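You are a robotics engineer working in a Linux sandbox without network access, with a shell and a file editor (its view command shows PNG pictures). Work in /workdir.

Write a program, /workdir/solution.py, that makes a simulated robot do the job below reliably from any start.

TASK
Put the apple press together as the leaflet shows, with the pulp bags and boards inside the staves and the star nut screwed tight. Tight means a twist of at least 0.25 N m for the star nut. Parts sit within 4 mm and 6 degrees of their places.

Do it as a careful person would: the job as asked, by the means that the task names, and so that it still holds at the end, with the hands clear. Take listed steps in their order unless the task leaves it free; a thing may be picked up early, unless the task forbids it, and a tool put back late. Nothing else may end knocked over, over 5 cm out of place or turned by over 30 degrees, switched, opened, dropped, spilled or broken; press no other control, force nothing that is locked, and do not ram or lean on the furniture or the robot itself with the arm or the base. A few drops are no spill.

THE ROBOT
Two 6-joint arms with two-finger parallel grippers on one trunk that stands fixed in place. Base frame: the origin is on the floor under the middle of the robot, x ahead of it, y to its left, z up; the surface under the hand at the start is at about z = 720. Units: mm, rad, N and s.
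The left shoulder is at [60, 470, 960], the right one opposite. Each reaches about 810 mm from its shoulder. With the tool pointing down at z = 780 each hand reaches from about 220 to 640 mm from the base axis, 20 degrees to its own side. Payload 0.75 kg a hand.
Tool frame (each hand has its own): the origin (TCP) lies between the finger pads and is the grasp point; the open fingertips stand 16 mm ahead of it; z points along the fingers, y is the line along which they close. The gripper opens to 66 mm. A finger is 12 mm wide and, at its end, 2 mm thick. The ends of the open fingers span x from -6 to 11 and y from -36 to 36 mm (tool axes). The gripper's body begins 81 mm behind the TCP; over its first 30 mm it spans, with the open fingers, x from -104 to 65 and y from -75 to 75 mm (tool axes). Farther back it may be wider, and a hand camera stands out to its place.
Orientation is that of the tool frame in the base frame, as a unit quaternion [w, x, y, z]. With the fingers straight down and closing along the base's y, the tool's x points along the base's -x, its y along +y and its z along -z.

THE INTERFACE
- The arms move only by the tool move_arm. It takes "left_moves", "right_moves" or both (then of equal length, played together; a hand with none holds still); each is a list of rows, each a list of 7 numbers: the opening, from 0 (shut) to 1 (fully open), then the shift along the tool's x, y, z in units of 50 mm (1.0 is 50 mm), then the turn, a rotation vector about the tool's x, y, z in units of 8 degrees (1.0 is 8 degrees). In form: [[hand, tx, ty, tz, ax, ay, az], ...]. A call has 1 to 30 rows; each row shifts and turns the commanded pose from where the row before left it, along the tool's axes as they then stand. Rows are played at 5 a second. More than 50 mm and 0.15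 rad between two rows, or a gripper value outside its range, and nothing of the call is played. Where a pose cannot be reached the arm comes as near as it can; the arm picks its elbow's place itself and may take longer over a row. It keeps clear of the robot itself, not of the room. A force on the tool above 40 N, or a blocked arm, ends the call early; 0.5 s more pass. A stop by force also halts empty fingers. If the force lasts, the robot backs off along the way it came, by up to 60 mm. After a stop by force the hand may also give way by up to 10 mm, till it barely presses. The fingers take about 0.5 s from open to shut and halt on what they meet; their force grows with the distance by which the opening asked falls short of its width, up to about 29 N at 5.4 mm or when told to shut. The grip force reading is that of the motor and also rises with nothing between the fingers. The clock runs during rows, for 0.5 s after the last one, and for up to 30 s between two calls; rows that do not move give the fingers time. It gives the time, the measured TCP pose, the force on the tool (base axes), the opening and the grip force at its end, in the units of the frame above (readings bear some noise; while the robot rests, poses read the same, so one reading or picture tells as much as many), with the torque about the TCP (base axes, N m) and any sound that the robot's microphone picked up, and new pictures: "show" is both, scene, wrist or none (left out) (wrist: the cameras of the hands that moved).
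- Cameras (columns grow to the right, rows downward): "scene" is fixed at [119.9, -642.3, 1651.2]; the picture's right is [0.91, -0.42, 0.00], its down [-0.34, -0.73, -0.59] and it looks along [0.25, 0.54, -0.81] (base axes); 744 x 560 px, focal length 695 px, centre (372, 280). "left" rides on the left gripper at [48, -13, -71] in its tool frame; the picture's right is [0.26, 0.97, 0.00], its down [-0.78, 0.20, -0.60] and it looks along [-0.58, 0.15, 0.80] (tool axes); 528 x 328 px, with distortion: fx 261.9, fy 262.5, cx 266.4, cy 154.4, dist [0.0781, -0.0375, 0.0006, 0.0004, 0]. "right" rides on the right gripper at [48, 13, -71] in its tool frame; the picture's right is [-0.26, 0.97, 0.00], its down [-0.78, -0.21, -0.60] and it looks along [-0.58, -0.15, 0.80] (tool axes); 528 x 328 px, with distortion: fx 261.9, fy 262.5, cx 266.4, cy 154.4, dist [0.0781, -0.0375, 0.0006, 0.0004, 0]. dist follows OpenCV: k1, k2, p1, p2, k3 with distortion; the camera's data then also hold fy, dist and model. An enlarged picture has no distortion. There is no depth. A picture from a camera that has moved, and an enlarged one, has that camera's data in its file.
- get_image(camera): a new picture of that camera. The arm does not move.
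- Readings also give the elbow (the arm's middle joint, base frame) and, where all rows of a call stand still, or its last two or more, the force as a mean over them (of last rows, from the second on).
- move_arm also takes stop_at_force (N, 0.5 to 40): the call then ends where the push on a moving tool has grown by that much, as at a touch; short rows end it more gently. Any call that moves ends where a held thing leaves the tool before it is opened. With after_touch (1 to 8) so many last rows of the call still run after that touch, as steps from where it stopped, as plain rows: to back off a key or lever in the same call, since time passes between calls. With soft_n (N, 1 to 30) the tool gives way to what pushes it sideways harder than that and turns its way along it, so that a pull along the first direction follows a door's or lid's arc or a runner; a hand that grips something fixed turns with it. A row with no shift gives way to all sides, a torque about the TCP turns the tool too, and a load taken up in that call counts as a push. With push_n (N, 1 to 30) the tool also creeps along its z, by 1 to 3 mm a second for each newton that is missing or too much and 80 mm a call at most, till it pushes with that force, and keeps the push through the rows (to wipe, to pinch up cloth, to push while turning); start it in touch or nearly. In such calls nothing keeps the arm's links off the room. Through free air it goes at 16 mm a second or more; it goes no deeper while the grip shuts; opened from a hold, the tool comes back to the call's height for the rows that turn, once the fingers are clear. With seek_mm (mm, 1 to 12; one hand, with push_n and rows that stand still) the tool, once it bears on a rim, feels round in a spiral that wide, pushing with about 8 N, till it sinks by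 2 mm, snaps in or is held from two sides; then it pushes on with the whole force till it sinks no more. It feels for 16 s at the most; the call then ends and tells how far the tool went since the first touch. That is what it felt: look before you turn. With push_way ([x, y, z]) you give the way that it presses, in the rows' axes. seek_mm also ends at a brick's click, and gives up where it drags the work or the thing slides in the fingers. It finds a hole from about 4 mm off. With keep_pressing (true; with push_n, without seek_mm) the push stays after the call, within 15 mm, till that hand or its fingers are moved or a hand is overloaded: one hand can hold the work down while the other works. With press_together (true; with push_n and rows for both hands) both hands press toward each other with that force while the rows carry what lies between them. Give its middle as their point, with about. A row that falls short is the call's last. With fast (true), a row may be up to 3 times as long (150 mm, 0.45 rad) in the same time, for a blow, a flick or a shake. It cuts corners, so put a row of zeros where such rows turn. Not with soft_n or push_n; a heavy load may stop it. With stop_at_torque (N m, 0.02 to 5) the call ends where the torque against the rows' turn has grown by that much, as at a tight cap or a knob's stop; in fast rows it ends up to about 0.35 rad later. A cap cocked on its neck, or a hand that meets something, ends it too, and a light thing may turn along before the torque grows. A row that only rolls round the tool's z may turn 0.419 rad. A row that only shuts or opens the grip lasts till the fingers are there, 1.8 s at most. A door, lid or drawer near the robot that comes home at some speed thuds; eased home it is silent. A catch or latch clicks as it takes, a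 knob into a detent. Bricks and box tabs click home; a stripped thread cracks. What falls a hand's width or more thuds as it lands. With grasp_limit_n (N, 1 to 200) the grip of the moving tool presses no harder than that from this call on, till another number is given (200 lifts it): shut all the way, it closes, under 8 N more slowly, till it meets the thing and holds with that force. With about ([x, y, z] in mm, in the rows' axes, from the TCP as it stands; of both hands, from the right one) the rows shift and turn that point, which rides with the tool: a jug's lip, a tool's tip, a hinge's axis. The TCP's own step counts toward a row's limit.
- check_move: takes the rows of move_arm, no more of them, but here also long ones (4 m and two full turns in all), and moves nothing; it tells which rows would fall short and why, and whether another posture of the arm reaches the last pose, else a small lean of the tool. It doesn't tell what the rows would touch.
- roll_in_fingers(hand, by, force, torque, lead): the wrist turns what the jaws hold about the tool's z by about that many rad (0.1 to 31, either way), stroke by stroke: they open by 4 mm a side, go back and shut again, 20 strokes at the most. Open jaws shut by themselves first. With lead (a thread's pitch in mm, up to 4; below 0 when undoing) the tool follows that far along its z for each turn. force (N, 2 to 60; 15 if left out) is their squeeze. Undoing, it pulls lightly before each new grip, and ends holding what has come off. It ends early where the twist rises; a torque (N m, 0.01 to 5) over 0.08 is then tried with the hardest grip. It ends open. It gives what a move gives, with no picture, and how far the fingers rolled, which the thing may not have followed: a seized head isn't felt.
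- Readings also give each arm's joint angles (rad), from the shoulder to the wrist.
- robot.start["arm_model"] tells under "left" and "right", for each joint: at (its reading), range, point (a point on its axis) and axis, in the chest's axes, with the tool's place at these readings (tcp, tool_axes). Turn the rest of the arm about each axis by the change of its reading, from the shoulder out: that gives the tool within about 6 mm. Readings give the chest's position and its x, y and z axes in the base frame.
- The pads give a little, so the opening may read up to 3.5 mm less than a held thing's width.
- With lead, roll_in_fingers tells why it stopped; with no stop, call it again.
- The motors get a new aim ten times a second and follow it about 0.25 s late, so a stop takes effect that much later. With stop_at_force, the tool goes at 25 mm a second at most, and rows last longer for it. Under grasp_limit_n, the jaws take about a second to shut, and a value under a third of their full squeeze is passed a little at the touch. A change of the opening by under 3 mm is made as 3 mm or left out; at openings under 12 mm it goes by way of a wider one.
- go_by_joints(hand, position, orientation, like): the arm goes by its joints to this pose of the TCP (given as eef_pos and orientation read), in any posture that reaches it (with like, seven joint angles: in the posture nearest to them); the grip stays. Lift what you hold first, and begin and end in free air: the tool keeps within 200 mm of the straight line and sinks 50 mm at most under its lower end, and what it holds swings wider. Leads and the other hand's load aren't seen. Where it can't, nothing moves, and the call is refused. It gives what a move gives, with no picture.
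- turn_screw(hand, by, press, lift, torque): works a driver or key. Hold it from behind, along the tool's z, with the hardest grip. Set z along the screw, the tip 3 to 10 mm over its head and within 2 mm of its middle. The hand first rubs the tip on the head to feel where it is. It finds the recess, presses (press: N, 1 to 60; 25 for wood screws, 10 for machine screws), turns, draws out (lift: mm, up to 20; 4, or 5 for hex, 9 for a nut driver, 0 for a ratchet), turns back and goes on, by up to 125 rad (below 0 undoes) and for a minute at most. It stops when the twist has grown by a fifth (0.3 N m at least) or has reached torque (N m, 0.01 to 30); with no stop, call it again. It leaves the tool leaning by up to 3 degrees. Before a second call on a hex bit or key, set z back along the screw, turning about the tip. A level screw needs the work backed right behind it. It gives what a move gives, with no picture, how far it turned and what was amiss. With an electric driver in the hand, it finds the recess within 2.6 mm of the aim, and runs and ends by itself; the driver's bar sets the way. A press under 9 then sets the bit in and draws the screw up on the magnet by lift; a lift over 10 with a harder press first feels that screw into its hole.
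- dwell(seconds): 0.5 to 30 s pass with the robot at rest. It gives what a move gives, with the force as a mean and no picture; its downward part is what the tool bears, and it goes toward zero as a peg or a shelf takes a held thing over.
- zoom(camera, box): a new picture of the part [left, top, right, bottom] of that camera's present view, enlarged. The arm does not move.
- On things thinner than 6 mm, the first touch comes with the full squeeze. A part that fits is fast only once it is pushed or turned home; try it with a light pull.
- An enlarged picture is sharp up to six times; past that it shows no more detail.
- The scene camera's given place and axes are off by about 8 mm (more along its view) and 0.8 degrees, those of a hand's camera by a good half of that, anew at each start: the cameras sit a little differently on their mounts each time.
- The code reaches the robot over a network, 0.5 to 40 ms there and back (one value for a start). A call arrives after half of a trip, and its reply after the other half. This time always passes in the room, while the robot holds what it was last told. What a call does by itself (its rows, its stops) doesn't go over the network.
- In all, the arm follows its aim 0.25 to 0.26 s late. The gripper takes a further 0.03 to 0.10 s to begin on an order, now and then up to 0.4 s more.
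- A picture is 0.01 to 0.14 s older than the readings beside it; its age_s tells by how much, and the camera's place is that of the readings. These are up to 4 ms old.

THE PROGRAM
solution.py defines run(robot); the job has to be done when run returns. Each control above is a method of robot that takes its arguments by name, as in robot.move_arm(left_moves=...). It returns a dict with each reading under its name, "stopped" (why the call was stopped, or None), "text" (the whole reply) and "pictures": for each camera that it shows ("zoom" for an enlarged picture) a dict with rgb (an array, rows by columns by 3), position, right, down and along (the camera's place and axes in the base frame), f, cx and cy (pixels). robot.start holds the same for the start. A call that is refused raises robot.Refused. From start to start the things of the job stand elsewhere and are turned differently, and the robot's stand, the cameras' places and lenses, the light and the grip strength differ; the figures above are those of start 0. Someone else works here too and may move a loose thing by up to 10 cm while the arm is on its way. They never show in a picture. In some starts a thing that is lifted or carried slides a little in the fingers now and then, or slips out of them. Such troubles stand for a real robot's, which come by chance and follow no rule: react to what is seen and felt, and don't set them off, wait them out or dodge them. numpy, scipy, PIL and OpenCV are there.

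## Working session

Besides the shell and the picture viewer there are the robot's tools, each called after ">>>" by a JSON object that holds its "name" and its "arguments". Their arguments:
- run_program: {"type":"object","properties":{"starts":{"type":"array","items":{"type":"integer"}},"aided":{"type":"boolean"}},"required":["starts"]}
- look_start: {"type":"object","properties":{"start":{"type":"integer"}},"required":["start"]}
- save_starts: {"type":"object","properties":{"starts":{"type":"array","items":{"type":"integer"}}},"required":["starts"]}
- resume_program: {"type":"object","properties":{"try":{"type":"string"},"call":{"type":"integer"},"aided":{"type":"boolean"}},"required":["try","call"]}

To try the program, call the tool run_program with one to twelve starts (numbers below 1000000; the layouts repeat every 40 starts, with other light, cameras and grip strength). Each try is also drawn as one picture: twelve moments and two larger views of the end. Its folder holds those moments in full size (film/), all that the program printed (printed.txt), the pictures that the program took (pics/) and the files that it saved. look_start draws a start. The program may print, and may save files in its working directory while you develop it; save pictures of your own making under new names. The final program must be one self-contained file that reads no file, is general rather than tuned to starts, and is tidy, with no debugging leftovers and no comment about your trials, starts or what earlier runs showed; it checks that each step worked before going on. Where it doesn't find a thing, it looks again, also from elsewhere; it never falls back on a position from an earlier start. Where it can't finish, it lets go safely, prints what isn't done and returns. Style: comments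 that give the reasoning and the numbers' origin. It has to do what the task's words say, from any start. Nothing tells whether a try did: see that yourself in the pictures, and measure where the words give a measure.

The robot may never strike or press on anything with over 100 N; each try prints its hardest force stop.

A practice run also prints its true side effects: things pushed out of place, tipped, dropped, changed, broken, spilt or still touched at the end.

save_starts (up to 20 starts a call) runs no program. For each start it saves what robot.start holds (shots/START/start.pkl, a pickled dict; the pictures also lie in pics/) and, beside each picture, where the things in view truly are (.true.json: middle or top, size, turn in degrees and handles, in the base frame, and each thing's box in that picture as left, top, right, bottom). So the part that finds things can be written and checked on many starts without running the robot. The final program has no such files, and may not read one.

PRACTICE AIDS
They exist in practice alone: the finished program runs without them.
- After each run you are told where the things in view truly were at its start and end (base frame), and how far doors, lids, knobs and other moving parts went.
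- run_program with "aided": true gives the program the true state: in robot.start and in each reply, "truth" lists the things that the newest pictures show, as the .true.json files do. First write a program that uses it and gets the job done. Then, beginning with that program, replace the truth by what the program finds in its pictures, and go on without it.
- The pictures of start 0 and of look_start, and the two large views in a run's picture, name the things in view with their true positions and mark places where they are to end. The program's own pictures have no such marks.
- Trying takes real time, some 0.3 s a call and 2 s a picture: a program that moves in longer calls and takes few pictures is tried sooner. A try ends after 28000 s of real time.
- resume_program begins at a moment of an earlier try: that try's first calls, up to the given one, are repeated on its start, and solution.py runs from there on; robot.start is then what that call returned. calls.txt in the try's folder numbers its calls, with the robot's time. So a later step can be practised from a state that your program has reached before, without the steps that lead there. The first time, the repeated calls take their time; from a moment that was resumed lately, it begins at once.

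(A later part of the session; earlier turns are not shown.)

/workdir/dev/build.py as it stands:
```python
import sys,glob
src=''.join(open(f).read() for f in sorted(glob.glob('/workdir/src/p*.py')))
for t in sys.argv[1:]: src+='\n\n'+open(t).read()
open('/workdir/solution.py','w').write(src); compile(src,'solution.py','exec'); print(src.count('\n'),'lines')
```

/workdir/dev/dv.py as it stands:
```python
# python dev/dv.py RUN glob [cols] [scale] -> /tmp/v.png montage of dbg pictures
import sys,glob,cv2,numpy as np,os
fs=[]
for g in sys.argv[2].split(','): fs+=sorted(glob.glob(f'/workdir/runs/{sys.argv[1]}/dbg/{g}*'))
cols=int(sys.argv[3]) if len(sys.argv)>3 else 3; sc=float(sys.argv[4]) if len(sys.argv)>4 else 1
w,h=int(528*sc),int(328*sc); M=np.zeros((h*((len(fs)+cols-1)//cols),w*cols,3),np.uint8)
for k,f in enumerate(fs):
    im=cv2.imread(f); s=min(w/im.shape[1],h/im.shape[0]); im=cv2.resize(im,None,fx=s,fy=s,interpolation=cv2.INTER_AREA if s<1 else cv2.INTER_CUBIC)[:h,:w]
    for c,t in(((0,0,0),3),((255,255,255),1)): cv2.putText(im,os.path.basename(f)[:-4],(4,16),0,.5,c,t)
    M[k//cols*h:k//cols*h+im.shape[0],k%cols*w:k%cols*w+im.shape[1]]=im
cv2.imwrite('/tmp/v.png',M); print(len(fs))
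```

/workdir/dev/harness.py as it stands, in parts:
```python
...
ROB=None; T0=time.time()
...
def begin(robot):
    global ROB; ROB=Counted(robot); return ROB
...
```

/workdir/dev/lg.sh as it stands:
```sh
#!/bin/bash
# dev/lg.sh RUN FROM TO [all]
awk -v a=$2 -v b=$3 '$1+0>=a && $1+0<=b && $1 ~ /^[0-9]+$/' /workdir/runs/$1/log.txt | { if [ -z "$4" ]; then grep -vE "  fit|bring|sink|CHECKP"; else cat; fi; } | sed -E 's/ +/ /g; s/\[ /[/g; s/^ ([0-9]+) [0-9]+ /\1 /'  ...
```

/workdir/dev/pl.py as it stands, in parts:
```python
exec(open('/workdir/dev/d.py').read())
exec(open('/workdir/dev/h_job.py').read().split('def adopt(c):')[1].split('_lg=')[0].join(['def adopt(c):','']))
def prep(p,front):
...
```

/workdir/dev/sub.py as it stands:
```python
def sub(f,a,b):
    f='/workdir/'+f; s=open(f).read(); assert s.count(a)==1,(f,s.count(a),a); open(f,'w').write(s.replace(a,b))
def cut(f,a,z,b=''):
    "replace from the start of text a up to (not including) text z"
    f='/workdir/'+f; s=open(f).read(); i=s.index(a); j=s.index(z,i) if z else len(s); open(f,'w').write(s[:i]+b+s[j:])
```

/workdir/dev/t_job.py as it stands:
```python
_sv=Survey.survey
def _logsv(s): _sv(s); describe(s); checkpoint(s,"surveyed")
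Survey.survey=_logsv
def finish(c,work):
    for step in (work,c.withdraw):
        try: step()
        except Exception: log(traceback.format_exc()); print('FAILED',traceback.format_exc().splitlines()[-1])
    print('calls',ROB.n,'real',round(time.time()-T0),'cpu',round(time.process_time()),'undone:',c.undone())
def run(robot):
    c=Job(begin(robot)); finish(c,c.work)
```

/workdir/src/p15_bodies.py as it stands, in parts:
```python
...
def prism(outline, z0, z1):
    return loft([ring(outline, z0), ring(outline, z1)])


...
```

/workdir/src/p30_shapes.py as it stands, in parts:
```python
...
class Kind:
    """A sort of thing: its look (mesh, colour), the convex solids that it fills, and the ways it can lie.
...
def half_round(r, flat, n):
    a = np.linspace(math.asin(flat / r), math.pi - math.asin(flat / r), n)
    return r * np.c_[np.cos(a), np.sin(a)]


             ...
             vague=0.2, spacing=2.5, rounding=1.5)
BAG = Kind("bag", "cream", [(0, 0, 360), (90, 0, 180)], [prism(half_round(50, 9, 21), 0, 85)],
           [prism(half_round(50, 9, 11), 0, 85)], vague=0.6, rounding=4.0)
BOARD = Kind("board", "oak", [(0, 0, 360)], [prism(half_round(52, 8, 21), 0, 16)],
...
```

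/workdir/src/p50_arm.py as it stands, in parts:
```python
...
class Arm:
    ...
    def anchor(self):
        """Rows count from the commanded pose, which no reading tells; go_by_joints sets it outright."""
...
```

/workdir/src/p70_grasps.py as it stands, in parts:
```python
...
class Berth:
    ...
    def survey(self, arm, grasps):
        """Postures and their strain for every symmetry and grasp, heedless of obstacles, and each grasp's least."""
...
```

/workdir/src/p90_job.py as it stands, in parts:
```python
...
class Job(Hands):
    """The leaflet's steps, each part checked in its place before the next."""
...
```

>>> {"name": "run_program", "arguments": {"starts": [1,6,7,15], "aided": true}}

```text
start 1: the program ran to its end; ended at 169 s after 101 calls; force stops 0; side effects: none; picture: runs/041_start1/film.png
truly, at the start (base frame, mm): apple press pan middle [526.0, 7.0, 810.0], turned -86.0 degrees; oak stave middle [395.0, 393.0, 789.0], turned -89.0 degrees; oak stave middle [396.0, 349.0, 789.0], turned -89.0 degrees; oak stave middle [396.0, 305.0, 789.0], turned -89.0 degrees; oak stave middle [397.0, 261.0, 789.0], turned -89.0 degrees; oak stave middle [398.0, 217.0, 789.0], turned -89.0 degrees; oak stave middle [398.0, 173.0, 789.0], turned -89.0 degrees; oak stave middle [457.0, 394.0, 789.0], turned -89.0 degrees; oak stave middle [458.0, 350.0, 789.0], turned -89.0 degrees; oak stave middle [458.0, 306.0, 789.0], turned -89.0 degrees; oak stave middle [459.0, 262.0, 789.0], turned -89.0 degrees; oak stave middle [460.0, 218.0, 789.0], turned -89.0 degrees; oak stave middle [460.0, 174.0, 789.0], turned -89.0 degrees; basket hoop middle [568.0, 348.0, 751.0], turned 94.0 degrees; pulp bag middle [349.0, -199.0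, 771.0], turned -55.0 degrees; half-round pressing board middle [571.0, -193.0, 737.0], turned -90.0 degrees
truly, at the end (base frame, mm): apple press pan middle [526.0, 7.0, 810.0], turned -86.0 degrees; oak stave middle [395.0, 393.0, 789.0], turned -89.0 degrees; oak stave middle [396.0, 349.0, 789.0], turned -89.0 degrees; oak stave middle [396.0, 305.0, 789.0], turned -89.0 degrees; oak stave middle [397.0, 261.0, 789.0], turned -89.0 degrees; oak stave middle [398.0, 217.0, 789.0], turned -89.0 degrees; oak stave middle [398.0, 173.0, 789.0], turned -89.0 degrees; oak stave middle [457.0, 394.0, 789.0], turned -89.0 degrees; oak stave middle [458.0, 350.0, 789.0], turned -89.0 degrees; oak stave middle [458.0, 306.0, 789.0], turned -89.0 degrees; oak stave middle [459.0, 262.0, 789.0], turned -89.0 degrees; oak stave middle [460.0, 218.0, 789.0], turned -89.0 degrees; oak stave middle [460.0, 174.0, 789.0], turned -89.0 degrees; basket hoop middle [568.0, 348.0, 751.0], turned 94.0 degrees; pulp bag middle [349.0, -199.0, 771.0], turned -55.0 degrees; half-round pressing board middle [571.0, -193.0, 737.0], turned -90.0 degrees
{'name': 'apple press pan', 'centre': [526.0, 7.0, 810.0], 'size': [185.0, 207.0, 180.0], 'yaw': -86.0, 'tilt': 0, 'foot_top_z': [720.0, 900.0]}
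{'name': 'basket hoop', 'centre': [568.0, 348.0, 751.0], 'size': [145.0, 145.0, 45.0], 'yaw': 94.0, 'tilt': 0, 'foot_top_z': [729.0, 774.0]}
{'name': 'pulp bag', 'centre': [349.0, -199.0, 771.0], 'size': [99.0, 41.0, 85.0], 'yaw': -55.0, 'tilt': 0, 'foot_top_z': [729.0, 814.0]}
{'name': 'half-round pressing board', 'centre': [571.0, -193.0, 737.0], 'size': [103.0, 44.0, 16.0], 'yaw': -90.0, 'tilt': 0, 'foot_top_z': [729.0, 745.0]}
101

start 6: the program ran to its end; ended at 170 s after 100 calls; force stops 0; side effects: none; picture: runs/041_start6/film.png
truly, at the start (base frame, mm): apple press pan middle [535.0, 58.0, 810.0], turned 108.0 degrees; oak stave middle [472.0, 447.0, 789.0], turned -85.0 degrees; oak stave middle [476.0, 404.0, 789.0], turned -85.0 degrees; oak stave middle [480.0, 360.0, 789.0], turned -85.0 degrees; oak stave middle [484.0, 316.0, 789.0], turned -85.0 degrees; oak stave middle [488.0, 272.0, 789.0], turned -85.0 degrees; oak stave middle [492.0, 228.0, 789.0], turned -85.0 degrees; oak stave middle [534.0, 453.0, 789.0], turned -85.0 degrees; oak stave middle [538.0, 409.0, 789.0], turned -85.0 degrees; oak stave middle [542.0, 365.0, 789.0], turned -85.0 degrees; oak stave middle [546.0, 322.0, 789.0], turned -85.0 degrees; oak stave middle [550.0, 278.0, 789.0], turned -85.0 degrees; oak stave middle [554.0, 234.0, 789.0], turned -85.0 degrees; basket hoop middle [642.0, 325.0, 751.0], turned -174.0 degrees; pulp bag middle [475.0, -147.0, 771.0], turned -92.0 degrees; half-round pressing board middle [675.0, -139.0, 737.0], turned 85.0 degrees
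truly, at the end (base frame, mm): apple press pan middle [535.0, 58.0, 810.0], turned 108.0 degrees; oak stave middle [472.0, 447.0, 789.0], turned -85.0 degrees; oak stave middle [476.0, 404.0, 789.0], turned -85.0 degrees; oak stave middle [480.0, 360.0, 789.0], turned -85.0 degrees; oak stave middle [484.0, 316.0, 789.0], turned -85.0 degrees; oak stave middle [488.0, 272.0, 789.0], turned -85.0 degrees; oak stave middle [492.0, 228.0, 789.0], turned -85.0 degrees; oak stave middle [534.0, 453.0, 789.0], turned -85.0 degrees; oak stave middle [538.0, 409.0, 789.0], turned -85.0 degrees; oak stave middle [542.0, 365.0, 789.0], turned -85.0 degrees; oak stave middle [546.0, 322.0, 789.0], turned -85.0 degrees; oak stave middle [550.0, 278.0, 789.0], turned -85.0 degrees; oak stave middle [554.0, 234.0, 789.0], turned -85.0 degrees; basket hoop middle [642.0, 325.0, 751.0], turned -174.0 degrees; pulp bag middle [475.0, -147.0, 771.0], turned -92.0 degrees; half-round pressing board middle [675.0, -139.0, 737.0], turned 85.0 degrees
{'name': 'apple press pan', 'centre': [535.0, 58.0, 810.0], 'size': [185.0, 207.0, 180.0], 'yaw': 108.0, 'tilt': 0, 'foot_top_z': [720.0, 900.0]}
{'name': 'basket hoop', 'centre': [642.0, 325.0, 751.0], 'size': [145.0, 145.0, 45.0], 'yaw': -174.0, 'tilt': 0, 'foot_top_z': [729.0, 774.0]}
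{'name': 'pulp bag', 'centre': [475.0, -147.0, 771.0], 'size': [99.0, 41.0, 85.0], 'yaw': -92.0, 'tilt': 0, 'foot_top_z': [729.0, 814.0]}
{'name': 'half-round pressing board', 'centre': [675.0, -139.0, 737.0], 'size': [103.0, 44.0, 16.0], 'yaw': 85.0, 'tilt': 0, 'foot_top_z': [729.0, 745.0]}
100

start 7: the program ran to its end; ended at 179 s after 100 calls; force stops 0; side effects: none; picture: runs/041_start7/film.png
truly, at the start (base frame, mm): apple press pan middle [475.0, 73.0, 810.0], turned -85.0 degrees; oak stave middle [372.0, 440.0, 789.0], turned -90.0 degrees; oak stave middle [372.0, 396.0, 789.0], turned -90.0 degrees; oak stave middle [372.0, 352.0, 789.0], turned -90.0 degrees; oak stave middle [372.0, 308.0, 789.0], turned -90.0 degrees; oak stave middle [372.0, 264.0, 789.0], turned -90.0 degrees; oak stave middle [372.0, 220.0, 789.0], turned -90.0 degrees; oak stave middle [434.0, 440.0, 789.0], turned -90.0 degrees; oak stave middle [434.0, 352.0, 789.0], turned -90.0 degrees; oak stave middle [434.0, 308.0, 789.0], turned -90.0 degrees; oak stave middle [434.0, 264.0, 789.0], turned -90.0 degrees; oak stave middle [434.0, 220.0, 789.0], turned -90.0 degrees; basket hoop middle [555.0, 407.0, 751.0], turned 18.0 degrees; pulp bag middle [351.0, -83.0, 771.0], turned 0.0 degrees; half-round pressing board middle [574.0, -142.0, 737.0], turned -87.0 degrees; pulp bag middle [367.0, -427.0, 741.0], turned 18.0 degrees
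truly, at the end (base frame, mm): apple press pan middle [475.0, 73.0, 810.0], turned -85.0 degrees; oak stave middle [372.0, 440.0, 789.0], turned -90.0 degrees; oak stave middle [372.0, 396.0, 789.0], turned -90.0 degrees; oak stave middle [372.0, 352.0, 789.0], turned -90.0 degrees; oak stave middle [372.0, 308.0, 789.0], turned -90.0 degrees; oak stave middle [372.0, 264.0, 789.0], turned -90.0 degrees; oak stave middle [372.0, 220.0, 789.0], turned -90.0 degrees; oak stave middle [434.0, 440.0, 789.0], turned -90.0 degrees; oak stave middle [434.0, 396.0, 789.0], turned -90.0 degrees; oak stave middle [434.0, 352.0, 789.0], turned -90.0 degrees; oak stave middle [434.0, 308.0, 789.0], turned -90.0 degrees; oak stave middle [434.0, 264.0, 789.0], turned -90.0 degrees; oak stave middle [434.0, 220.0, 789.0], turned -90.0 degrees; basket hoop middle [555.0, 407.0, 751.0], turned 18.0 degrees; pulp bag middle [351.0, -83.0, 771.0], turned 0.0 degrees; half-round pressing board middle [574.0, -142.0, 737.0], turned -87.0 degrees
{'name': 'apple press pan', 'centre': [475.0, 73.0, 810.0], 'size': [185.0, 207.0, 180.0], 'yaw': -85.0, 'tilt': 0, 'foot_top_z': [720.0, 900.0]}
{'name': 'basket hoop', 'centre': [555.0, 407.0, 751.0], 'size': [145.0, 145.0, 45.0], 'yaw': 18.0, 'tilt': 0, 'foot_top_z': [729.0, 774.0]}
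{'name': 'pulp bag', 'centre': [351.0, -83.0, 771.0], 'size': [99.0, 41.0, 85.0], 'yaw': 0.0, 'tilt': 0, 'foot_top_z': [729.0, 814.0]}
{'name': 'half-round pressing board', 'centre': [574.0, -142.0, 737.0], 'size': [103.0, 44.0, 16.0], 'yaw': -87.0, 'tilt': 0, 'foot_top_z': [729.0, 745.0]}
100

start 15: the program ran to its end; ended at 277 s after 180 calls; force stops 0; side effects: none; picture: runs/041_start15/film.png
truly, at the start (base frame, mm): apple press pan middle [376.0, -32.0, 810.0], turned -95.0 degrees; oak stave middle [255.0, 337.0, 789.0], turned -87.0 degrees; oak stave middle [257.0, 293.0, 789.0], turned -87.0 degrees; oak stave middle [259.0, 249.0, 789.0], turned -87.0 degrees; oak stave middle [261.0, 205.0, 789.0], turned -87.0 degrees; oak stave middle [264.0, 161.0, 789.0], turned -87.0 degrees; oak stave middle [266.0, 117.0, 789.0], turned -87.0 degrees; oak stave middle [317.0, 340.0, 789.0], turned -87.0 degrees; oak stave middle [319.0, 296.0, 789.0], turned -87.0 degrees; oak stave middle [321.0, 252.0, 789.0], turned -87.0 degrees; oak stave middle [323.0, 208.0, 789.0], turned -87.0 degrees; oak stave middle [325.0, 164.0, 789.0], turned -87.0 degrees; oak stave middle [327.0, 120.0, 789.0], turned -87.0 degrees; basket hoop middle [437.0, 292.0, 751.0], turned -160.0 degrees; pulp bag middle [264.0, -113.0, 742.0], turned -4.0 degrees; half-round pressing board middle [454.0, -219.0, 737.0], turned -171.0 degrees
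truly, at the end (base frame, mm): apple press pan middle [376.0, -32.0, 810.0], turned -95.0 degrees; oak stave middle [261.0, 205.0, 789.0], turned -87.0 degrees; oak stave middle [264.0, 161.0, 789.0], turned -87.0 degrees; oak stave middle [266.0, 117.0, 789.0], turned -87.0 degrees; oak stave middle [317.0, 340.0, 789.0], turned -87.0 degrees; oak stave middle [319.0, 296.0, 789.0], turned -87.0 degrees; oak stave middle [321.0, 252.0, 789.0], turned -87.0 degrees; oak stave middle [323.0, 208.0, 789.0], turned -87.0 degrees; oak stave middle [325.0, 164.0, 789.0], turned -87.0 degrees; oak stave middle [327.0, 120.0, 789.0], turned -87.0 degrees; basket hoop middle [437.0, 292.0, 751.0], turned -160.0 degrees; pulp bag middle [264.0, -113.0, 742.0], turned -4.0 degrees; half-round pressing board middle [454.0, -219.0, 737.0], turned -171.0 degrees; pulp bag middle [279.0, -379.0, 771.0], turned -88.0 degrees; half-round pressing board middle [502.0, -426.0, 737.0], turned 153.0 degrees; round pressing block middle [273.0, -270.0, 743.0], turned 168.0 degrees
{'name': 'apple press pan', 'centre': [376.0, -32.0, 810.0], 'size': [185.0, 207.0, 180.0], 'yaw': -95.0, 'tilt': 0, 'foot_top_z': [720.0, 900.0]}
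{'name': 'basket hoop', 'centre': [437.0, 292.0, 751.0], 'size': [145.0, 145.0, 45.0], 'yaw': -160.0, 'tilt': 0, 'foot_top_z': [729.0, 774.0]}
{'name': 'pulp bag', 'centre': [264.0, -113.0, 742.0], 'size': [99.0, 41.0, 85.0], 'yaw': -4.0, 'tilt': 90, 'foot_top_z': [707.0, 777.0]}
{'name': 'half-round pressing board', 'centre': [454.0, -219.0, 737.0], 'size': [103.0, 44.0, 16.0], 'yaw': -171.0, 'tilt': 0, 'foot_top_z': [729.0, 745.0]}
{'name': 'pulp bag', 'centre': [279.0, -379.0, 771.0], 'size': [99.0, 41.0, 85.0], 'yaw': -88.0, 'tilt': 0, 'foot_top_z': [729.0, 814.0]}
{'name': 'half-round pressing board', 'centre': [502.0, -426.0, 737.0], 'size': [103.0, 44.0, 16.0], 'yaw': 153.0, 'tilt': 0, 'foot_top_z': [729.0, 745.0]}
{'name': 'round pressing block', 'centre': [273.0, -270.0, 743.0], 'size': [56.0, 56.0, 28.0], 'yaw': 168.0, 'tilt': 0, 'foot_top_z': [729.0, 757.0]}
180
```

```bash
cd /workdir; for s in 7 15; do echo == $s; grep -vE "  fit" runs/041_start$s/log.txt | sed -E 's/ +/ /g; s/\[ /[/g' | cut -c1-190; done; ls runs/041_start*/ck*; python dev/dv.py 041_start15 '*bag*' 4 0.5
```

```text
== 7
 39 73 candidates leaflet 0.63 (814,47) l0 | 0.23 (759,249) l0 | 0.19 (873,-35) l0 | 0.07 (949,-234) l0
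 71 0 cover 16
 71 0 candidates rack 0.60 (408,325) l0 | 0.49 (408,281) l0 | 0.26 (469,281) l0 | 0.05 (219,-548) l0
 71 0 candidates work board 0.73 (483,-219) l0 | 0.45 (425,-219) l0 | 0.39 (652,-214) l0 | 0.22 (290,-245) l0 | 0.13 (420,-475) l0
 71 0 candidates hoop 0.66 (561,402) l0 | 0.14 (685,-472) l6 | 0.10 (716,-463) l4
 71 0 candidates bag 0.73 (364,-431) l90 | 0.66 (352,-86) l1 | 0.15 (596,-640) l1 | 0.10 (629,-656) l88 | 0.09 (231,-668) l3
 71 0 candidates block 0.57 (482,-111) l0 | 0.27 (266,588) l91 | 0.24 (479,-113) l97 | 0.21 (253,-135) l88 | 0.17 (209,475) l99
 71 0 candidates nut 0.53 (478,-382) l55 | 0.18 (479,-383) l1 | 0.18 (475,-381) l90 | 0.16 (490,-380) l177 | 0.13 (486,-386) l54
 71 0 candidates washer 0.62 (483,-219) l1 | 0.62 (484,-218) l1 | 0.14 (482,-386) l1
 71 0 candidates board 0.48 (367,-238) l2 | 0.42 (576,-147) l3 | 0.37 (593,403) l2 | 0.35 (581,-155) l3 | 0.30 (377,-239) l5
 99 0 confirm ['hoop', 'bag', 'bag', 'block', 'nut', 'washer', 'board', 'board'] false: []
== 15
 38 67 candidates leaflet 0.63 (691,-111) l0 | 0.35 (863,-183) l0 | 0.23 (704,-224) l0 | 0.14 (745,93) l0
 68 0 cover 15
 68 0 candidates rack 0.57 (295,228) l0 | 0.46 (293,272) l0 | 0.27 (358,230) l0 | 0.13 (304,173) l0
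 68 0 candidates work board 0.81 (377,-311) l0 | 0.50 (288,-312) l0 | 0.38 (496,-307) l0 | 0.09 (375,-242) l0 | 0.08 (383,-459) l0
 68 0 candidates hoop 0.52 (442,292) l1 | 0.19 (585,-544) l6 | 0.10 (597,-564) l7
 68 0 candidates bag 0.65 (281,-381) l1 | 0.59 (281,-383) l1 | 0.39 (263,-113) l92 | 0.29 (300,-399) l91 | 0.16 (630,480) l4
 68 0 candidates block 0.40 (275,-271) l1 | 0.19 (258,-306) l93 | 0.16 (439,319) l1 | 0.15 (273,-270) l90 | 0.13 (271,-276) l88
 68 0 candidates nut 0.52 (376,-494) l2 | 0.38 (378,-497) l178 | 0.27 (375,-498) l49 | 0.17 (376,-484) l91 | 0.17 (378,-494) l88
 68 0 candidates washer 0.63 (398,-302) l1 | 0.62 (399,-302) l1
 68 0 candidates board 0.53 (505,-428) l2 | 0.43 (458,-221) l1 | 0.35 (477,293) l3 | 0.28 (489,-402) l4 | 0.22 (283,336) l2
 97 0 confirm ['hoop', 'bag', 'bag', 'block', 'nut', 'washer', 'board', 'board'] false: ['bag']
 129 0 cover 16
 129 0 candidates bag 0.31 (255,-115) l87 | 0.20 (257,-137) l91 | 0.08 (237,-105) l88
 135 0 confirm ['bag'] false: ['bag']
 141 0 confirm ['bag'] false: ['bag']
 175 0 cover 17
 175 0 candidates bag 0.47 (254,-116) l89 | 0.14 (242,-109) l90 | 0.07 (559,500) l3 | 0.06 (263,-119) l2
 179 0 confirm ['bag'] false: []
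12ls: cannot access 'runs/041_start*/ck*': No such file or directory
```

View /tmp/v.png

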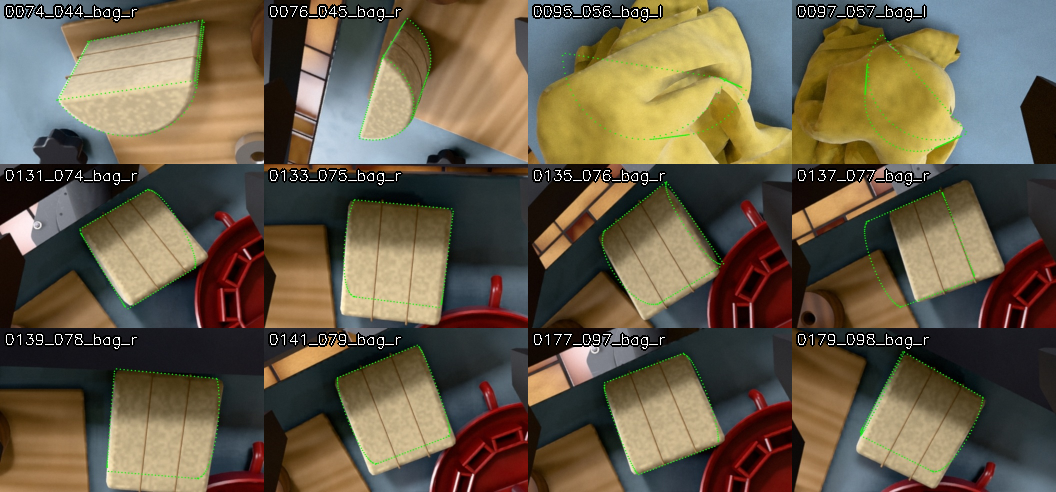

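```bash
cd /workdir; cat > /tmp/e.py <<'E'
exec(open('/workdir/dev/sub.py').read())
sub('src/p30_shapes.py','''BAG = Kind("bag", "cream", [(0, 0, 360), (90, 0, 180)], [prism(half_round(50, 9, 21), 0, 85)],
           [prism(half_round(50, 9, 11), 0, 85)], vague=0.6, rounding=4.0)''','''BAG = Kind("bag", "cream", [(0, 0, 360), (90, 0, 180), (90, 180, 180), (90, 162, 360)],
           [prism(half_round(50, 9, 21), 0, 85)], [prism(half_round(50, 9, 11), 0, 85)], vague=0.6, rounding=4.0)''')
s=open('/workdir/dev/t_job.py').read(); i=s.index('def finish')
open('/workdir/dev/h_job.py','a').write(s[:i]); open('/workdir/dev/t_job.py','w').write(s[i:])
E
python /tmp/e.py; cat > dev/t_sv.py <<'E'
def run(robot):
    c=Job(begin(robot))
    for a in c.arms: a.anchor()
    c.survey(); print(ROB.n)
E
python dev/build.py dev/harness.py dev/h_job.py dev/t_sv.py
```

```text
2659 lines
```

>>> {"name": "run_program", "arguments": {"starts": [6,7,15], "aided": true}}

```text
start 6: the program ran to its end; ended at 172 s after 97 calls; force stops 0; side effects: none; picture: runs/042_start6/film.png
truly, at the start (base frame, mm): apple press pan middle [535.0, 58.0, 810.0], turned 108.0 degrees; oak stave middle [472.0, 447.0, 789.0], turned -85.0 degrees; oak stave middle [476.0, 404.0, 789.0], turned -85.0 degrees; oak stave middle [480.0, 360.0, 789.0], turned -85.0 degrees; oak stave middle [484.0, 316.0, 789.0], turned -85.0 degrees; oak stave middle [488.0, 272.0, 789.0], turned -85.0 degrees; oak stave middle [492.0, 228.0, 789.0], turned -85.0 degrees; oak stave middle [534.0, 453.0, 789.0], turned -85.0 degrees; oak stave middle [538.0, 409.0, 789.0], turned -85.0 degrees; oak stave middle [542.0, 365.0, 789.0], turned -85.0 degrees; oak stave middle [546.0, 322.0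, 789.0], turned -85.0 degrees; oak stave middle [550.0, 278.0, 789.0], turned -85.0 degrees; oak stave middle [554.0, 234.0, 789.0], turned -85.0 degrees; basket hoop middle [642.0, 325.0, 751.0], turned -174.0 degrees; pulp bag middle [475.0, -147.0, 771.0], turned -92.0 degrees; half-round pressing board middle [675.0, -139.0, 737.0], turned 85.0 degrees
truly, at the end (base frame, mm): apple press pan middle [535.0, 58.0, 810.0], turned 108.0 degrees; oak stave middle [472.0, 447.0, 789.0], turned -85.0 degrees; oak stave middle [476.0, 404.0, 789.0], turned -85.0 degrees; oak stave middle [480.0, 360.0, 789.0], turned -85.0 degrees; oak stave middle [484.0, 316.0, 789.0], turned -85.0 degrees; oak stave middle [488.0, 272.0, 789.0], turned -85.0 degrees; oak stave middle [492.0, 228.0, 789.0], turned -85.0 degrees; oak stave middle [534.0, 453.0, 789.0], turned -85.0 degrees; oak stave middle [538.0, 409.0, 789.0], turned -85.0 degrees; oak stave middle [542.0, 365.0, 789.0], turned -85.0 degrees; oak stave middle [546.0, 322.0, 789.0], turned -85.0 degrees; oak stave middle [550.0, 278.0, 789.0], turned -85.0 degrees; oak stave middle [554.0, 234.0, 789.0], turned -85.0 degrees; basket hoop middle [642.0, 325.0, 751.0], turned -174.0 degrees; pulp bag middle [475.0, -147.0, 771.0], turned -92.0 degrees; half-round pressing board middle [675.0, -139.0, 737.0], turned 85.0 degrees
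97

start 7: the program ran to its end; ended at 178 s after 100 calls; force stops 0; side effects: none; picture: runs/042_start7/film.png
truly, at the start (base frame, mm): apple press pan middle [475.0, 73.0, 810.0], turned -85.0 degrees; oak stave middle [372.0, 440.0, 789.0], turned -90.0 degrees; oak stave middle [372.0, 396.0, 789.0], turned -90.0 degrees; oak stave middle [372.0, 352.0, 789.0], turned -90.0 degrees; oak stave middle [372.0, 308.0, 789.0], turned -90.0 degrees; oak stave middle [372.0, 264.0, 789.0], turned -90.0 degrees; oak stave middle [372.0, 220.0, 789.0], turned -90.0 degrees; oak stave middle [434.0, 440.0, 789.0], turned -90.0 degrees; oak stave middle [434.0, 352.0, 789.0], turned -90.0 degrees; oak stave middle [434.0, 308.0, 789.0], turned -90.0 degrees; oak stave middle [434.0, 264.0, 789.0], turned -90.0 degrees; oak stave middle [434.0, 220.0, 789.0], turned -90.0 degrees; basket hoop middle [555.0, 407.0, 751.0], turned 18.0 degrees; pulp bag middle [351.0, -83.0, 771.0], turned 0.0 degrees; half-round pressing board middle [574.0, -142.0, 737.0], turned -87.0 degrees; pulp bag middle [367.0, -427.0, 741.0], turned 18.0 degrees
truly, at the end (base frame, mm): apple press pan middle [475.0, 73.0, 810.0], turned -85.0 degrees; oak stave middle [372.0, 440.0, 789.0], turned -90.0 degrees; oak stave middle [372.0, 396.0, 789.0], turned -90.0 degrees; oak stave middle [372.0, 352.0, 789.0], turned -90.0 degrees; oak stave middle [372.0, 308.0, 789.0], turned -90.0 degrees; oak stave middle [372.0, 264.0, 789.0], turned -90.0 degrees; oak stave middle [372.0, 220.0, 789.0], turned -90.0 degrees; oak stave middle [434.0, 440.0, 789.0], turned -90.0 degrees; oak stave middle [434.0, 396.0, 789.0], turned -90.0 degrees; oak stave middle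 [434.0, 352.0, 789.0], turned -90.0 degrees; oak stave middle [434.0, 308.0, 789.0], turned -90.0 degrees; oak stave middle [434.0, 264.0, 789.0], turned -90.0 degrees; oak stave middle [434.0, 220.0, 789.0], turned -90.0 degrees; basket hoop middle [555.0, 407.0, 751.0], turned 18.0 degrees; pulp bag middle [351.0, -83.0, 771.0], turned 0.0 degrees; half-round pressing board middle [574.0, -142.0, 737.0], turned -87.0 degrees
100

start 15: the program ran to its end; ended at 162 s after 95 calls; force stops 0; side effects: none; picture: runs/042_start15/film.png
truly, at the start (base frame, mm): apple press pan middle [376.0, -32.0, 810.0], turned -95.0 degrees; oak stave middle [255.0, 337.0, 789.0], turned -87.0 degrees; oak stave middle [257.0, 293.0, 789.0], turned -87.0 degrees; oak stave middle [259.0, 249.0, 789.0], turned -87.0 degrees; oak stave middle [261.0, 205.0, 789.0], turned -87.0 degrees; oak stave middle [264.0, 161.0, 789.0], turned -87.0 degrees; oak stave middle [266.0, 117.0, 789.0], turned -87.0 degrees; oak stave middle [317.0, 340.0, 789.0], turned -87.0 degrees; oak stave middle [319.0, 296.0, 789.0], turned -87.0 degrees; oak stave middle [321.0, 252.0, 789.0], turned -87.0 degrees; oak stave middle [323.0, 208.0, 789.0], turned -87.0 degrees; oak stave middle [325.0, 164.0, 789.0], turned -87.0 degrees; oak stave middle [327.0, 120.0, 789.0], turned -87.0 degrees; basket hoop middle [437.0, 292.0, 751.0], turned -160.0 degrees; pulp bag middle [264.0, -113.0, 742.0], turned -4.0 degrees; half-round pressing board middle [454.0, -219.0, 737.0], turned -171.0 degrees
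truly, at the end (base frame, mm): apple press pan middle [376.0, -32.0, 810.0], turned -95.0 degrees; oak stave middle [257.0, 293.0, 789.0], turned -87.0 degrees; oak stave middle [259.0, 249.0, 789.0], turned -87.0 degrees; oak stave middle [261.0, 205.0, 789.0], turned -87.0 degrees; oak stave middle [264.0, 161.0, 789.0], turned -87.0 degrees; oak stave middle [266.0, 117.0, 789.0], turned -87.0 degrees; oak stave middle [317.0, 340.0, 789.0], turned -87.0 degrees; oak stave middle [319.0, 296.0, 789.0], turned -87.0 degrees; oak stave middle [321.0, 252.0, 789.0], turned -87.0 degrees; oak stave middle [323.0, 208.0, 789.0], turned -87.0 degrees; oak stave middle [325.0, 164.0, 789.0], turned -87.0 degrees; oak stave middle [327.0, 120.0, 789.0], turned -87.0 degrees; basket hoop middle [437.0, 292.0, 751.0], turned -160.0 degrees; pulp bag middle [264.0, -113.0, 742.0], turned -4.0 degrees; half-round pressing board middle [454.0, -219.0, 737.0], turned -171.0 degrees; pulp bag middle [279.0, -379.0, 771.0], turned -88.0 degrees
95
```

```bash
cd /workdir; for s in 6 7 15; do echo == $s; grep -vE "  fit|candidates [^b]|off" runs/042_start$s/log.txt | sed -E 's/ +/ /g; s/\[ /[/g' | cut -c1-190; done; python dev/dv.py 042_start15 '*bag*' 4 0.5
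```

```text
== 6
 72 0 cover 17
 72 0 candidates bag 0.62 (462,-303) l2 | 0.62 (476,-137) l1 | 0.20 (474,-300) l84 | 0.19 (484,-134) l94 | 0.18 (477,-293) l91
 72 0 candidates block 0.66 (577,-123) l0 | 0.23 (572,-132) l89 | 0.22 (208,176) l94 | 0.18 (207,203) l93 | 0.18 (197,-269) l88
 72 0 candidates board 0.58 (677,-128) l2 | 0.52 (716,-277) l6 | 0.47 (719,-272) l11 | 0.22 (360,-558) l3 | 0.18 (278,-362) l1
 97 0 confirm ['hoop', 'bag', 'bag', 'block', 'nut', 'washer', 'board', 'board'] false: []
 97 0 pan [523.53 63.75 822.22] z 720.22 lean 0.05 yaw 109.03
 97 0 leaflet [904.43 50.26 849.03] z 720.48 lean 0.10 yaw 4.33
 97 0 rack's board [507.16 348.64 733.16] z 728.16 lean 0.05 yaw 5.69
 97 0 work board [574.16 -209.19 724.14] z 719.64 lean 0.01 yaw -1.75
 97 0 hoop [637.2 336.68 751.15] z 728.65 lean 0.15 yaw 6.48
 97 0 bag [462.09 -302.85 771.36] z 728.63 lean 0.54 yaw -118.64
 97 0 bag [476.2 -139.14 771.55] z 728.87 lean 0.38 yaw -91.80
 97 0 block [576.32 -124.2 743.16] z 728.91 lean 0.35 yaw -0.19
 97 0 nut [571.15 -396.91 733.82] z 719.82 lean 0.18 yaw 10.04
 97 0 washer [568.86 -198.04 735.23] z 729.23 lean 0.32 yaw 0.06
 97 0 board [675.23 -128.75 736.89] z 729.32 lean 0.82 yaw 85.18
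 97 0 board [715.53 -275.29 734.95] z 721.59 lean 10.95 yaw 76.05
 97 0 CHECKPOINT surveyed
== 7
 71 0 cover 16
 71 0 candidates bag 0.70 (364,-431) l89 | 0.63 (350,-85) l2 | 0.39 (733,219) l89 | 0.29 (730,228) l91 | 0.26 (270,-664) l90
 71 0 candidates block 0.50 (482,-111) l0 | 0.33 (211,535) l89 | 0.30 (202,-446) l90 | 0.26 (211,540) l90 | 0.08 (481,-112) l88
 71 0 candidates board 0.53 (366,-240) l2 | 0.37 (575,-147) l2 | 0.29 (593,402) l3 | 0.25 (606,382) l3 | 0.23 (257,-532) l2
 100 0 confirm ['hoop', 'bag', 'bag', 'block', 'nut', 'washer', 'board', 'board'] false: []
 100 0 pan [488.06 68.73 822.16] z 720.16 lean 0.03 yaw -85.38
 100 0 leaflet [813.32 46.83 848.92] z 720.41 lean 0.07 yaw 16.53
 100 0 rack's board [408.21 325.47 733.33] z 728.33 lean 0.03 yaw -0.43
 100 0 work board [483.13 -218.78 723.87] z 719.37 lean 0.01 yaw 2.33
 100 0 hoop [560.99 401.8 751.64] z 729.14 lean 0.03 yaw 17.01
 100 0 bag [365.15 -430.29 739.41] z 708.85 lean 88.52 yaw 17.43
 100 0 bag [351.29 -87.64 771.73] z 729.28 lean 0.29 yaw -0.75
 100 0 block [481.56 -110.99 743.05] z 728.80 lean 0.37 yaw -0.30
 100 0 nut [477.29 -382.56 739.36] z 731.12 lean 53.97 yaw 21.82
 100 0 washer [482.93 -218.35 734.92] z 728.92 lean 0.26 yaw -0.16
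 100 0 board [365.85 -239.18 736.96] z 728.76 lean 0.56 yaw -18.66
 100 0 board [574.46 -146.49 736.89] z 728.81 lean 0.16 yaw -88.20
 100 0 CHECKPOINT surveyed
== 15
 68 0 cover 15
 68 0 candidates bag 0.80 (265,-113) l93 | 0.64 (279,-381) l2 | 0.63 (262,-112) l91 | 0.39 (262,-113) l92 | 0.30 (298,-399) l92
 68 0 candidates block 0.45 (274,-271) l1 | 0.21 (256,-305) l93 | 0.08 (269,-316) l94 | 0.07 (347,136) l88
 68 0 candidates board 0.55 (503,-428) l2 | 0.42 (458,-220) l1 | 0.30 (474,297) l3 | 0.29 (487,-401) l4 | 0.27 (490,278) l2
 95 0 confirm ['hoop', 'bag', 'bag', 'block', 'nut', 'washer', 'board', 'board'] false: []
 95 0 pan [388.06 -32.91 822.2 ] z 720.20 lean 0.04 yaw -94.78
 95 0 leaflet [688.61 -112.7 849.2 ] z 720.68 lean 0.12 yaw -11.64
 95 0 rack's board [294.54 228.38 733.46] z 728.46 lean 0.06 yaw 2.50
 95 0 work board [375.99 -310.45 724.16] z 719.66 lean 0.02 yaw 1.82
 95 0 hoop [440.84 292.21 751.32] z 728.82 lean 0.31 yaw -160.59
 95 0 bag [265.7 -113.01 742.36] z 770.66 lean 90.12 yaw -3.78
 95 0 bag [281.94 -381.86 762.95] z 721.21 lean 1.54 yaw -88.02
 95 0 block [274.58 -270.29 743.24] z 728.99 lean 0.28 yaw 0.31
 95 0 nut [374.2 -495.21 733.44] z 719.44 lean 0.45 yaw -5.28
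 95 0 washer [396.74 -301.49 735.01] z 729.01 lean 0.29 yaw 0.38
 95 0 board [503.56 -428.02 736.65] z 729.01 lean 0.70 yaw 152.81
 95 0 board [455.89 -220.28 733.41] z 724.23 lean 2.56 yaw -171.22
 95 0 CHECKPOINT surveyed
4
```

```bash
cd /workdir; dev/lg.sh 042_start15 69 96 all | cut -c1-150; python dev/dv.py 042_start15 '00[7-9]*_bag* 00[7-9]*_board*' 3 0.66
```

```text
70 fit 40 hoop l like 0.61 score 0.75 col 0.95 n 348 surp 0.7 moved [0.84 -0.88 0.99] [-1.06 -2.08 0.29]
70 fit 41 hoop l like 0.80 score 0.83 col 1.00 n 347 surp 0.5 moved [0.17 -0.52 -0.29] [0.43 0.58 1.82]
72 fit 42 hoop l like 0.79 score 0.82 col 1.00 n 355 surp 1.5 moved [-0.16 -0.07 -0.15] [-0.44 0.19 -0.2 ]
72 fit 43 hoop l like 0.79 score 0.82 col 1.00 n 355 surp 1.5 moved [-0.16 -0.07 -0.15] [-0.44 0.19 -0.2 ]
74 fit 44 bag r like 0.45 score 0.64 col 0.99 n 167 surp 2.3 moved [3.65 -2.99 -5.06] [-0.24 1.73 0.01]
76 fit 45 bag r like 0.34 score 0.66 col 0.57 n 124 surp 5.8 moved [-1.36 1.67 1.37] [-0.22 -0.93 -0.04]
77 fit 46 block r like 0.67 score 0.80 col 0.94 n 122 surp 0.6 moved [0.88 -0.42 1.95] [-0.79 0.22 0.43]
78 fit 47 nut r like 0.65 score 0.81 col 0.67 n 130 surp 1.2 moved [0.94 -2.9 -3.19] [-0.31 -0.32 -0.93]
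80 fit 48 block r like 0.63 score 0.75 col 0.82 n 145 surp 2.9 moved [-0.49 0.43 -0.29] [-0.22 -0.54 0.14]
81 fit 49 washer r like 0.56 score 0.68 col 0.78 n 104 surp 0.4 moved [-0.11 0.33 1.59] [-0.23 -0.48 0.03]
83 fit 50 bag r like 0.79 score 0.82 col 0.63 n 122 surp 0.7 moved [0.08 -0.85 -3.22] [2.14 0.64 0.13]
85 fit 51 bag r like 0.66 score 0.80 col 0.67 n 141 surp 1.1 moved [0.49 -0.22 -0.4 ] [0.36 1.12 0.28]
87 fit 52 washer r like 0.59 score 0.69 col 0.80 n 106 surp 1.3 moved [-0.62 0.03 1. ] [-0.1 0.48 0.45]
88 fit 53 board r like 0.65 score 0.81 col 0.97 n 98 surp 1.1 moved [-1.92 -0.72 -2.14] [-3.17 -1.63 -0.11]
90 fit 54 board r like 0.64 score 0.78 col 0.97 n 115 surp 3.1 moved [0.14 0.38 0.82] [1.61 -0.85 0.57]
92 fit 55 nut r like 0.62 score 0.79 col 0.51 n 133 surp 3.9 moved [-1.38 0.46 0.48] [-0.28 0.02 -0.38]
93 fit 56 board r like 0.83 score 0.83 col 1.00 n 102 surp 0.7 moved [0.72 -0.43 0.74] [2.22 0.31 0.55]
95 fit 57 board r like 0.71 score 0.80 col 1.00 n 84 surp 1.5 moved [-0.19 0.27 0.46] [0.07 0.4 0.05]
95 confirm ['hoop', 'bag', 'bag', 'block', 'nut', 'washer', 'board', 'board'] false: []
95 pan [388.06 -32.91 822.2 ] z 720.20 lean 0.04 yaw -94.78
95 leaflet [688.61 -112.7 849.2 ] z 720.68 lean 0.12 yaw -11.64
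95 rack's board [294.54 228.38 733.46] z 728.46 lean 0.06 yaw 2.50
95 work board [375.99 -310.45 724.16] z 719.66 lean 0.02 yaw 1.82
95 hoop [440.84 292.21 751.32] z 728.82 lean 0.31 yaw -160.59
95 bag [265.7 -113.01 742.36] z 770.66 lean 90.12 yaw -3.78
95 bag [281.94 -381.86 762.95] z 721.21 lean 1.54 yaw -88.02
95 block [274.58 -270.29 743.24] z 728.99 lean 0.28 yaw 0.31
95 nut [374.2 -495.21 733.44] z 719.44 lean 0.45 yaw -5.28
95 washer [396.74 -301.49 735.01] z 729.01 lean 0.29 yaw 0.38
95 board [503.56 -428.02 736.65] z 729.01 lean 0.70 yaw 152.81
95 board [455.89 -220.28 733.41] z 724.23 lean 2.56 yaw -171.22
95 left off [0.55 -0.03 -0.54 -0.59 -1.34 -3.48] base [-2.09 2.22 -3.06] cast [-0.07 0.08]
95 right off [-1.16 0.03 0.29 2.44 -0.86 3.78] base [-0.53 -0.07 -5.13] cast [-0.02 0.02]
95 CHECKPOINT surveyedTraceback (most recent call last):
  File "/workdir/dev/dv.py", line 11, in <module>
    cv2.imwrite('/tmp/v.png',M); print(len(fs))
    ~~~~~~~~~~~^^^^^^^^^^^^^^^^
cv2.error: OpenCV(4.12.0) /io/opencv/modules/imgcodecs/src/loadsave.cpp:1146: error: (-215:Assertion failed) !_img.empty() in function 'imwrite'
```

View /tmp/v.png

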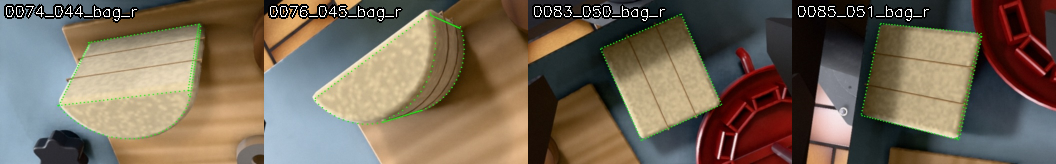

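```bash
cd /workdir; cat dev/dv.py; python dev/dv.py 042_start15 '0074*_bag*,0076*_bag*,0088*_board*,0090*_board*' 2 1 || python - <<'E'
import cv2,glob,numpy as np
fs=sum([glob.glob('/workdir/runs/042_start15/dbg/%s*'%k) for k in('0074','0076','0088','0090')],[]); I=[cv2.imread(f) for f in fs]; cv2.imwrite('/tmp/v.png',np.vstack([np.hstack(I[:2]),np.hstack(I[2:4])]))
E
```

```text
# python dev/dv.py RUN glob [cols] [scale] -> /tmp/v.png montage of dbg pictures
import sys,glob,cv2,numpy as np,os
fs=[]
for g in sys.argv[2].split(','): fs+=sorted(glob.glob(f'/workdir/runs/{sys.argv[1]}/dbg/{g}*'))
cols=int(sys.argv[3]) if len(sys.argv)>3 else 3; sc=float(sys.argv[4]) if len(sys.argv)>4 else 1
w,h=int(528*sc),int(328*sc); M=np.zeros((h*((len(fs)+cols-1)//cols),w*cols,3),np.uint8)
for k,f in enumerate(fs):
    im=cv2.imread(f); s=min(w/im.shape[1],h/im.shape[0]); im=cv2.resize(im,None,fx=s,fy=s,interpolation=cv2.INTER_AREA if s<1 else cv2.INTER_CUBIC)[:h,:w]
    for c,t in(((0,0,0),3),((255,255,255),1)): cv2.putText(im,os.path.basename(f)[:-4],(4,16),0,.5,c,t)
    M[k//cols*h:k//cols*h+im.shape[0],k%cols*w:k%cols*w+im.shape[1]]=im
cv2.imwrite('/tmp/v.png',M); print(len(fs))
4
```

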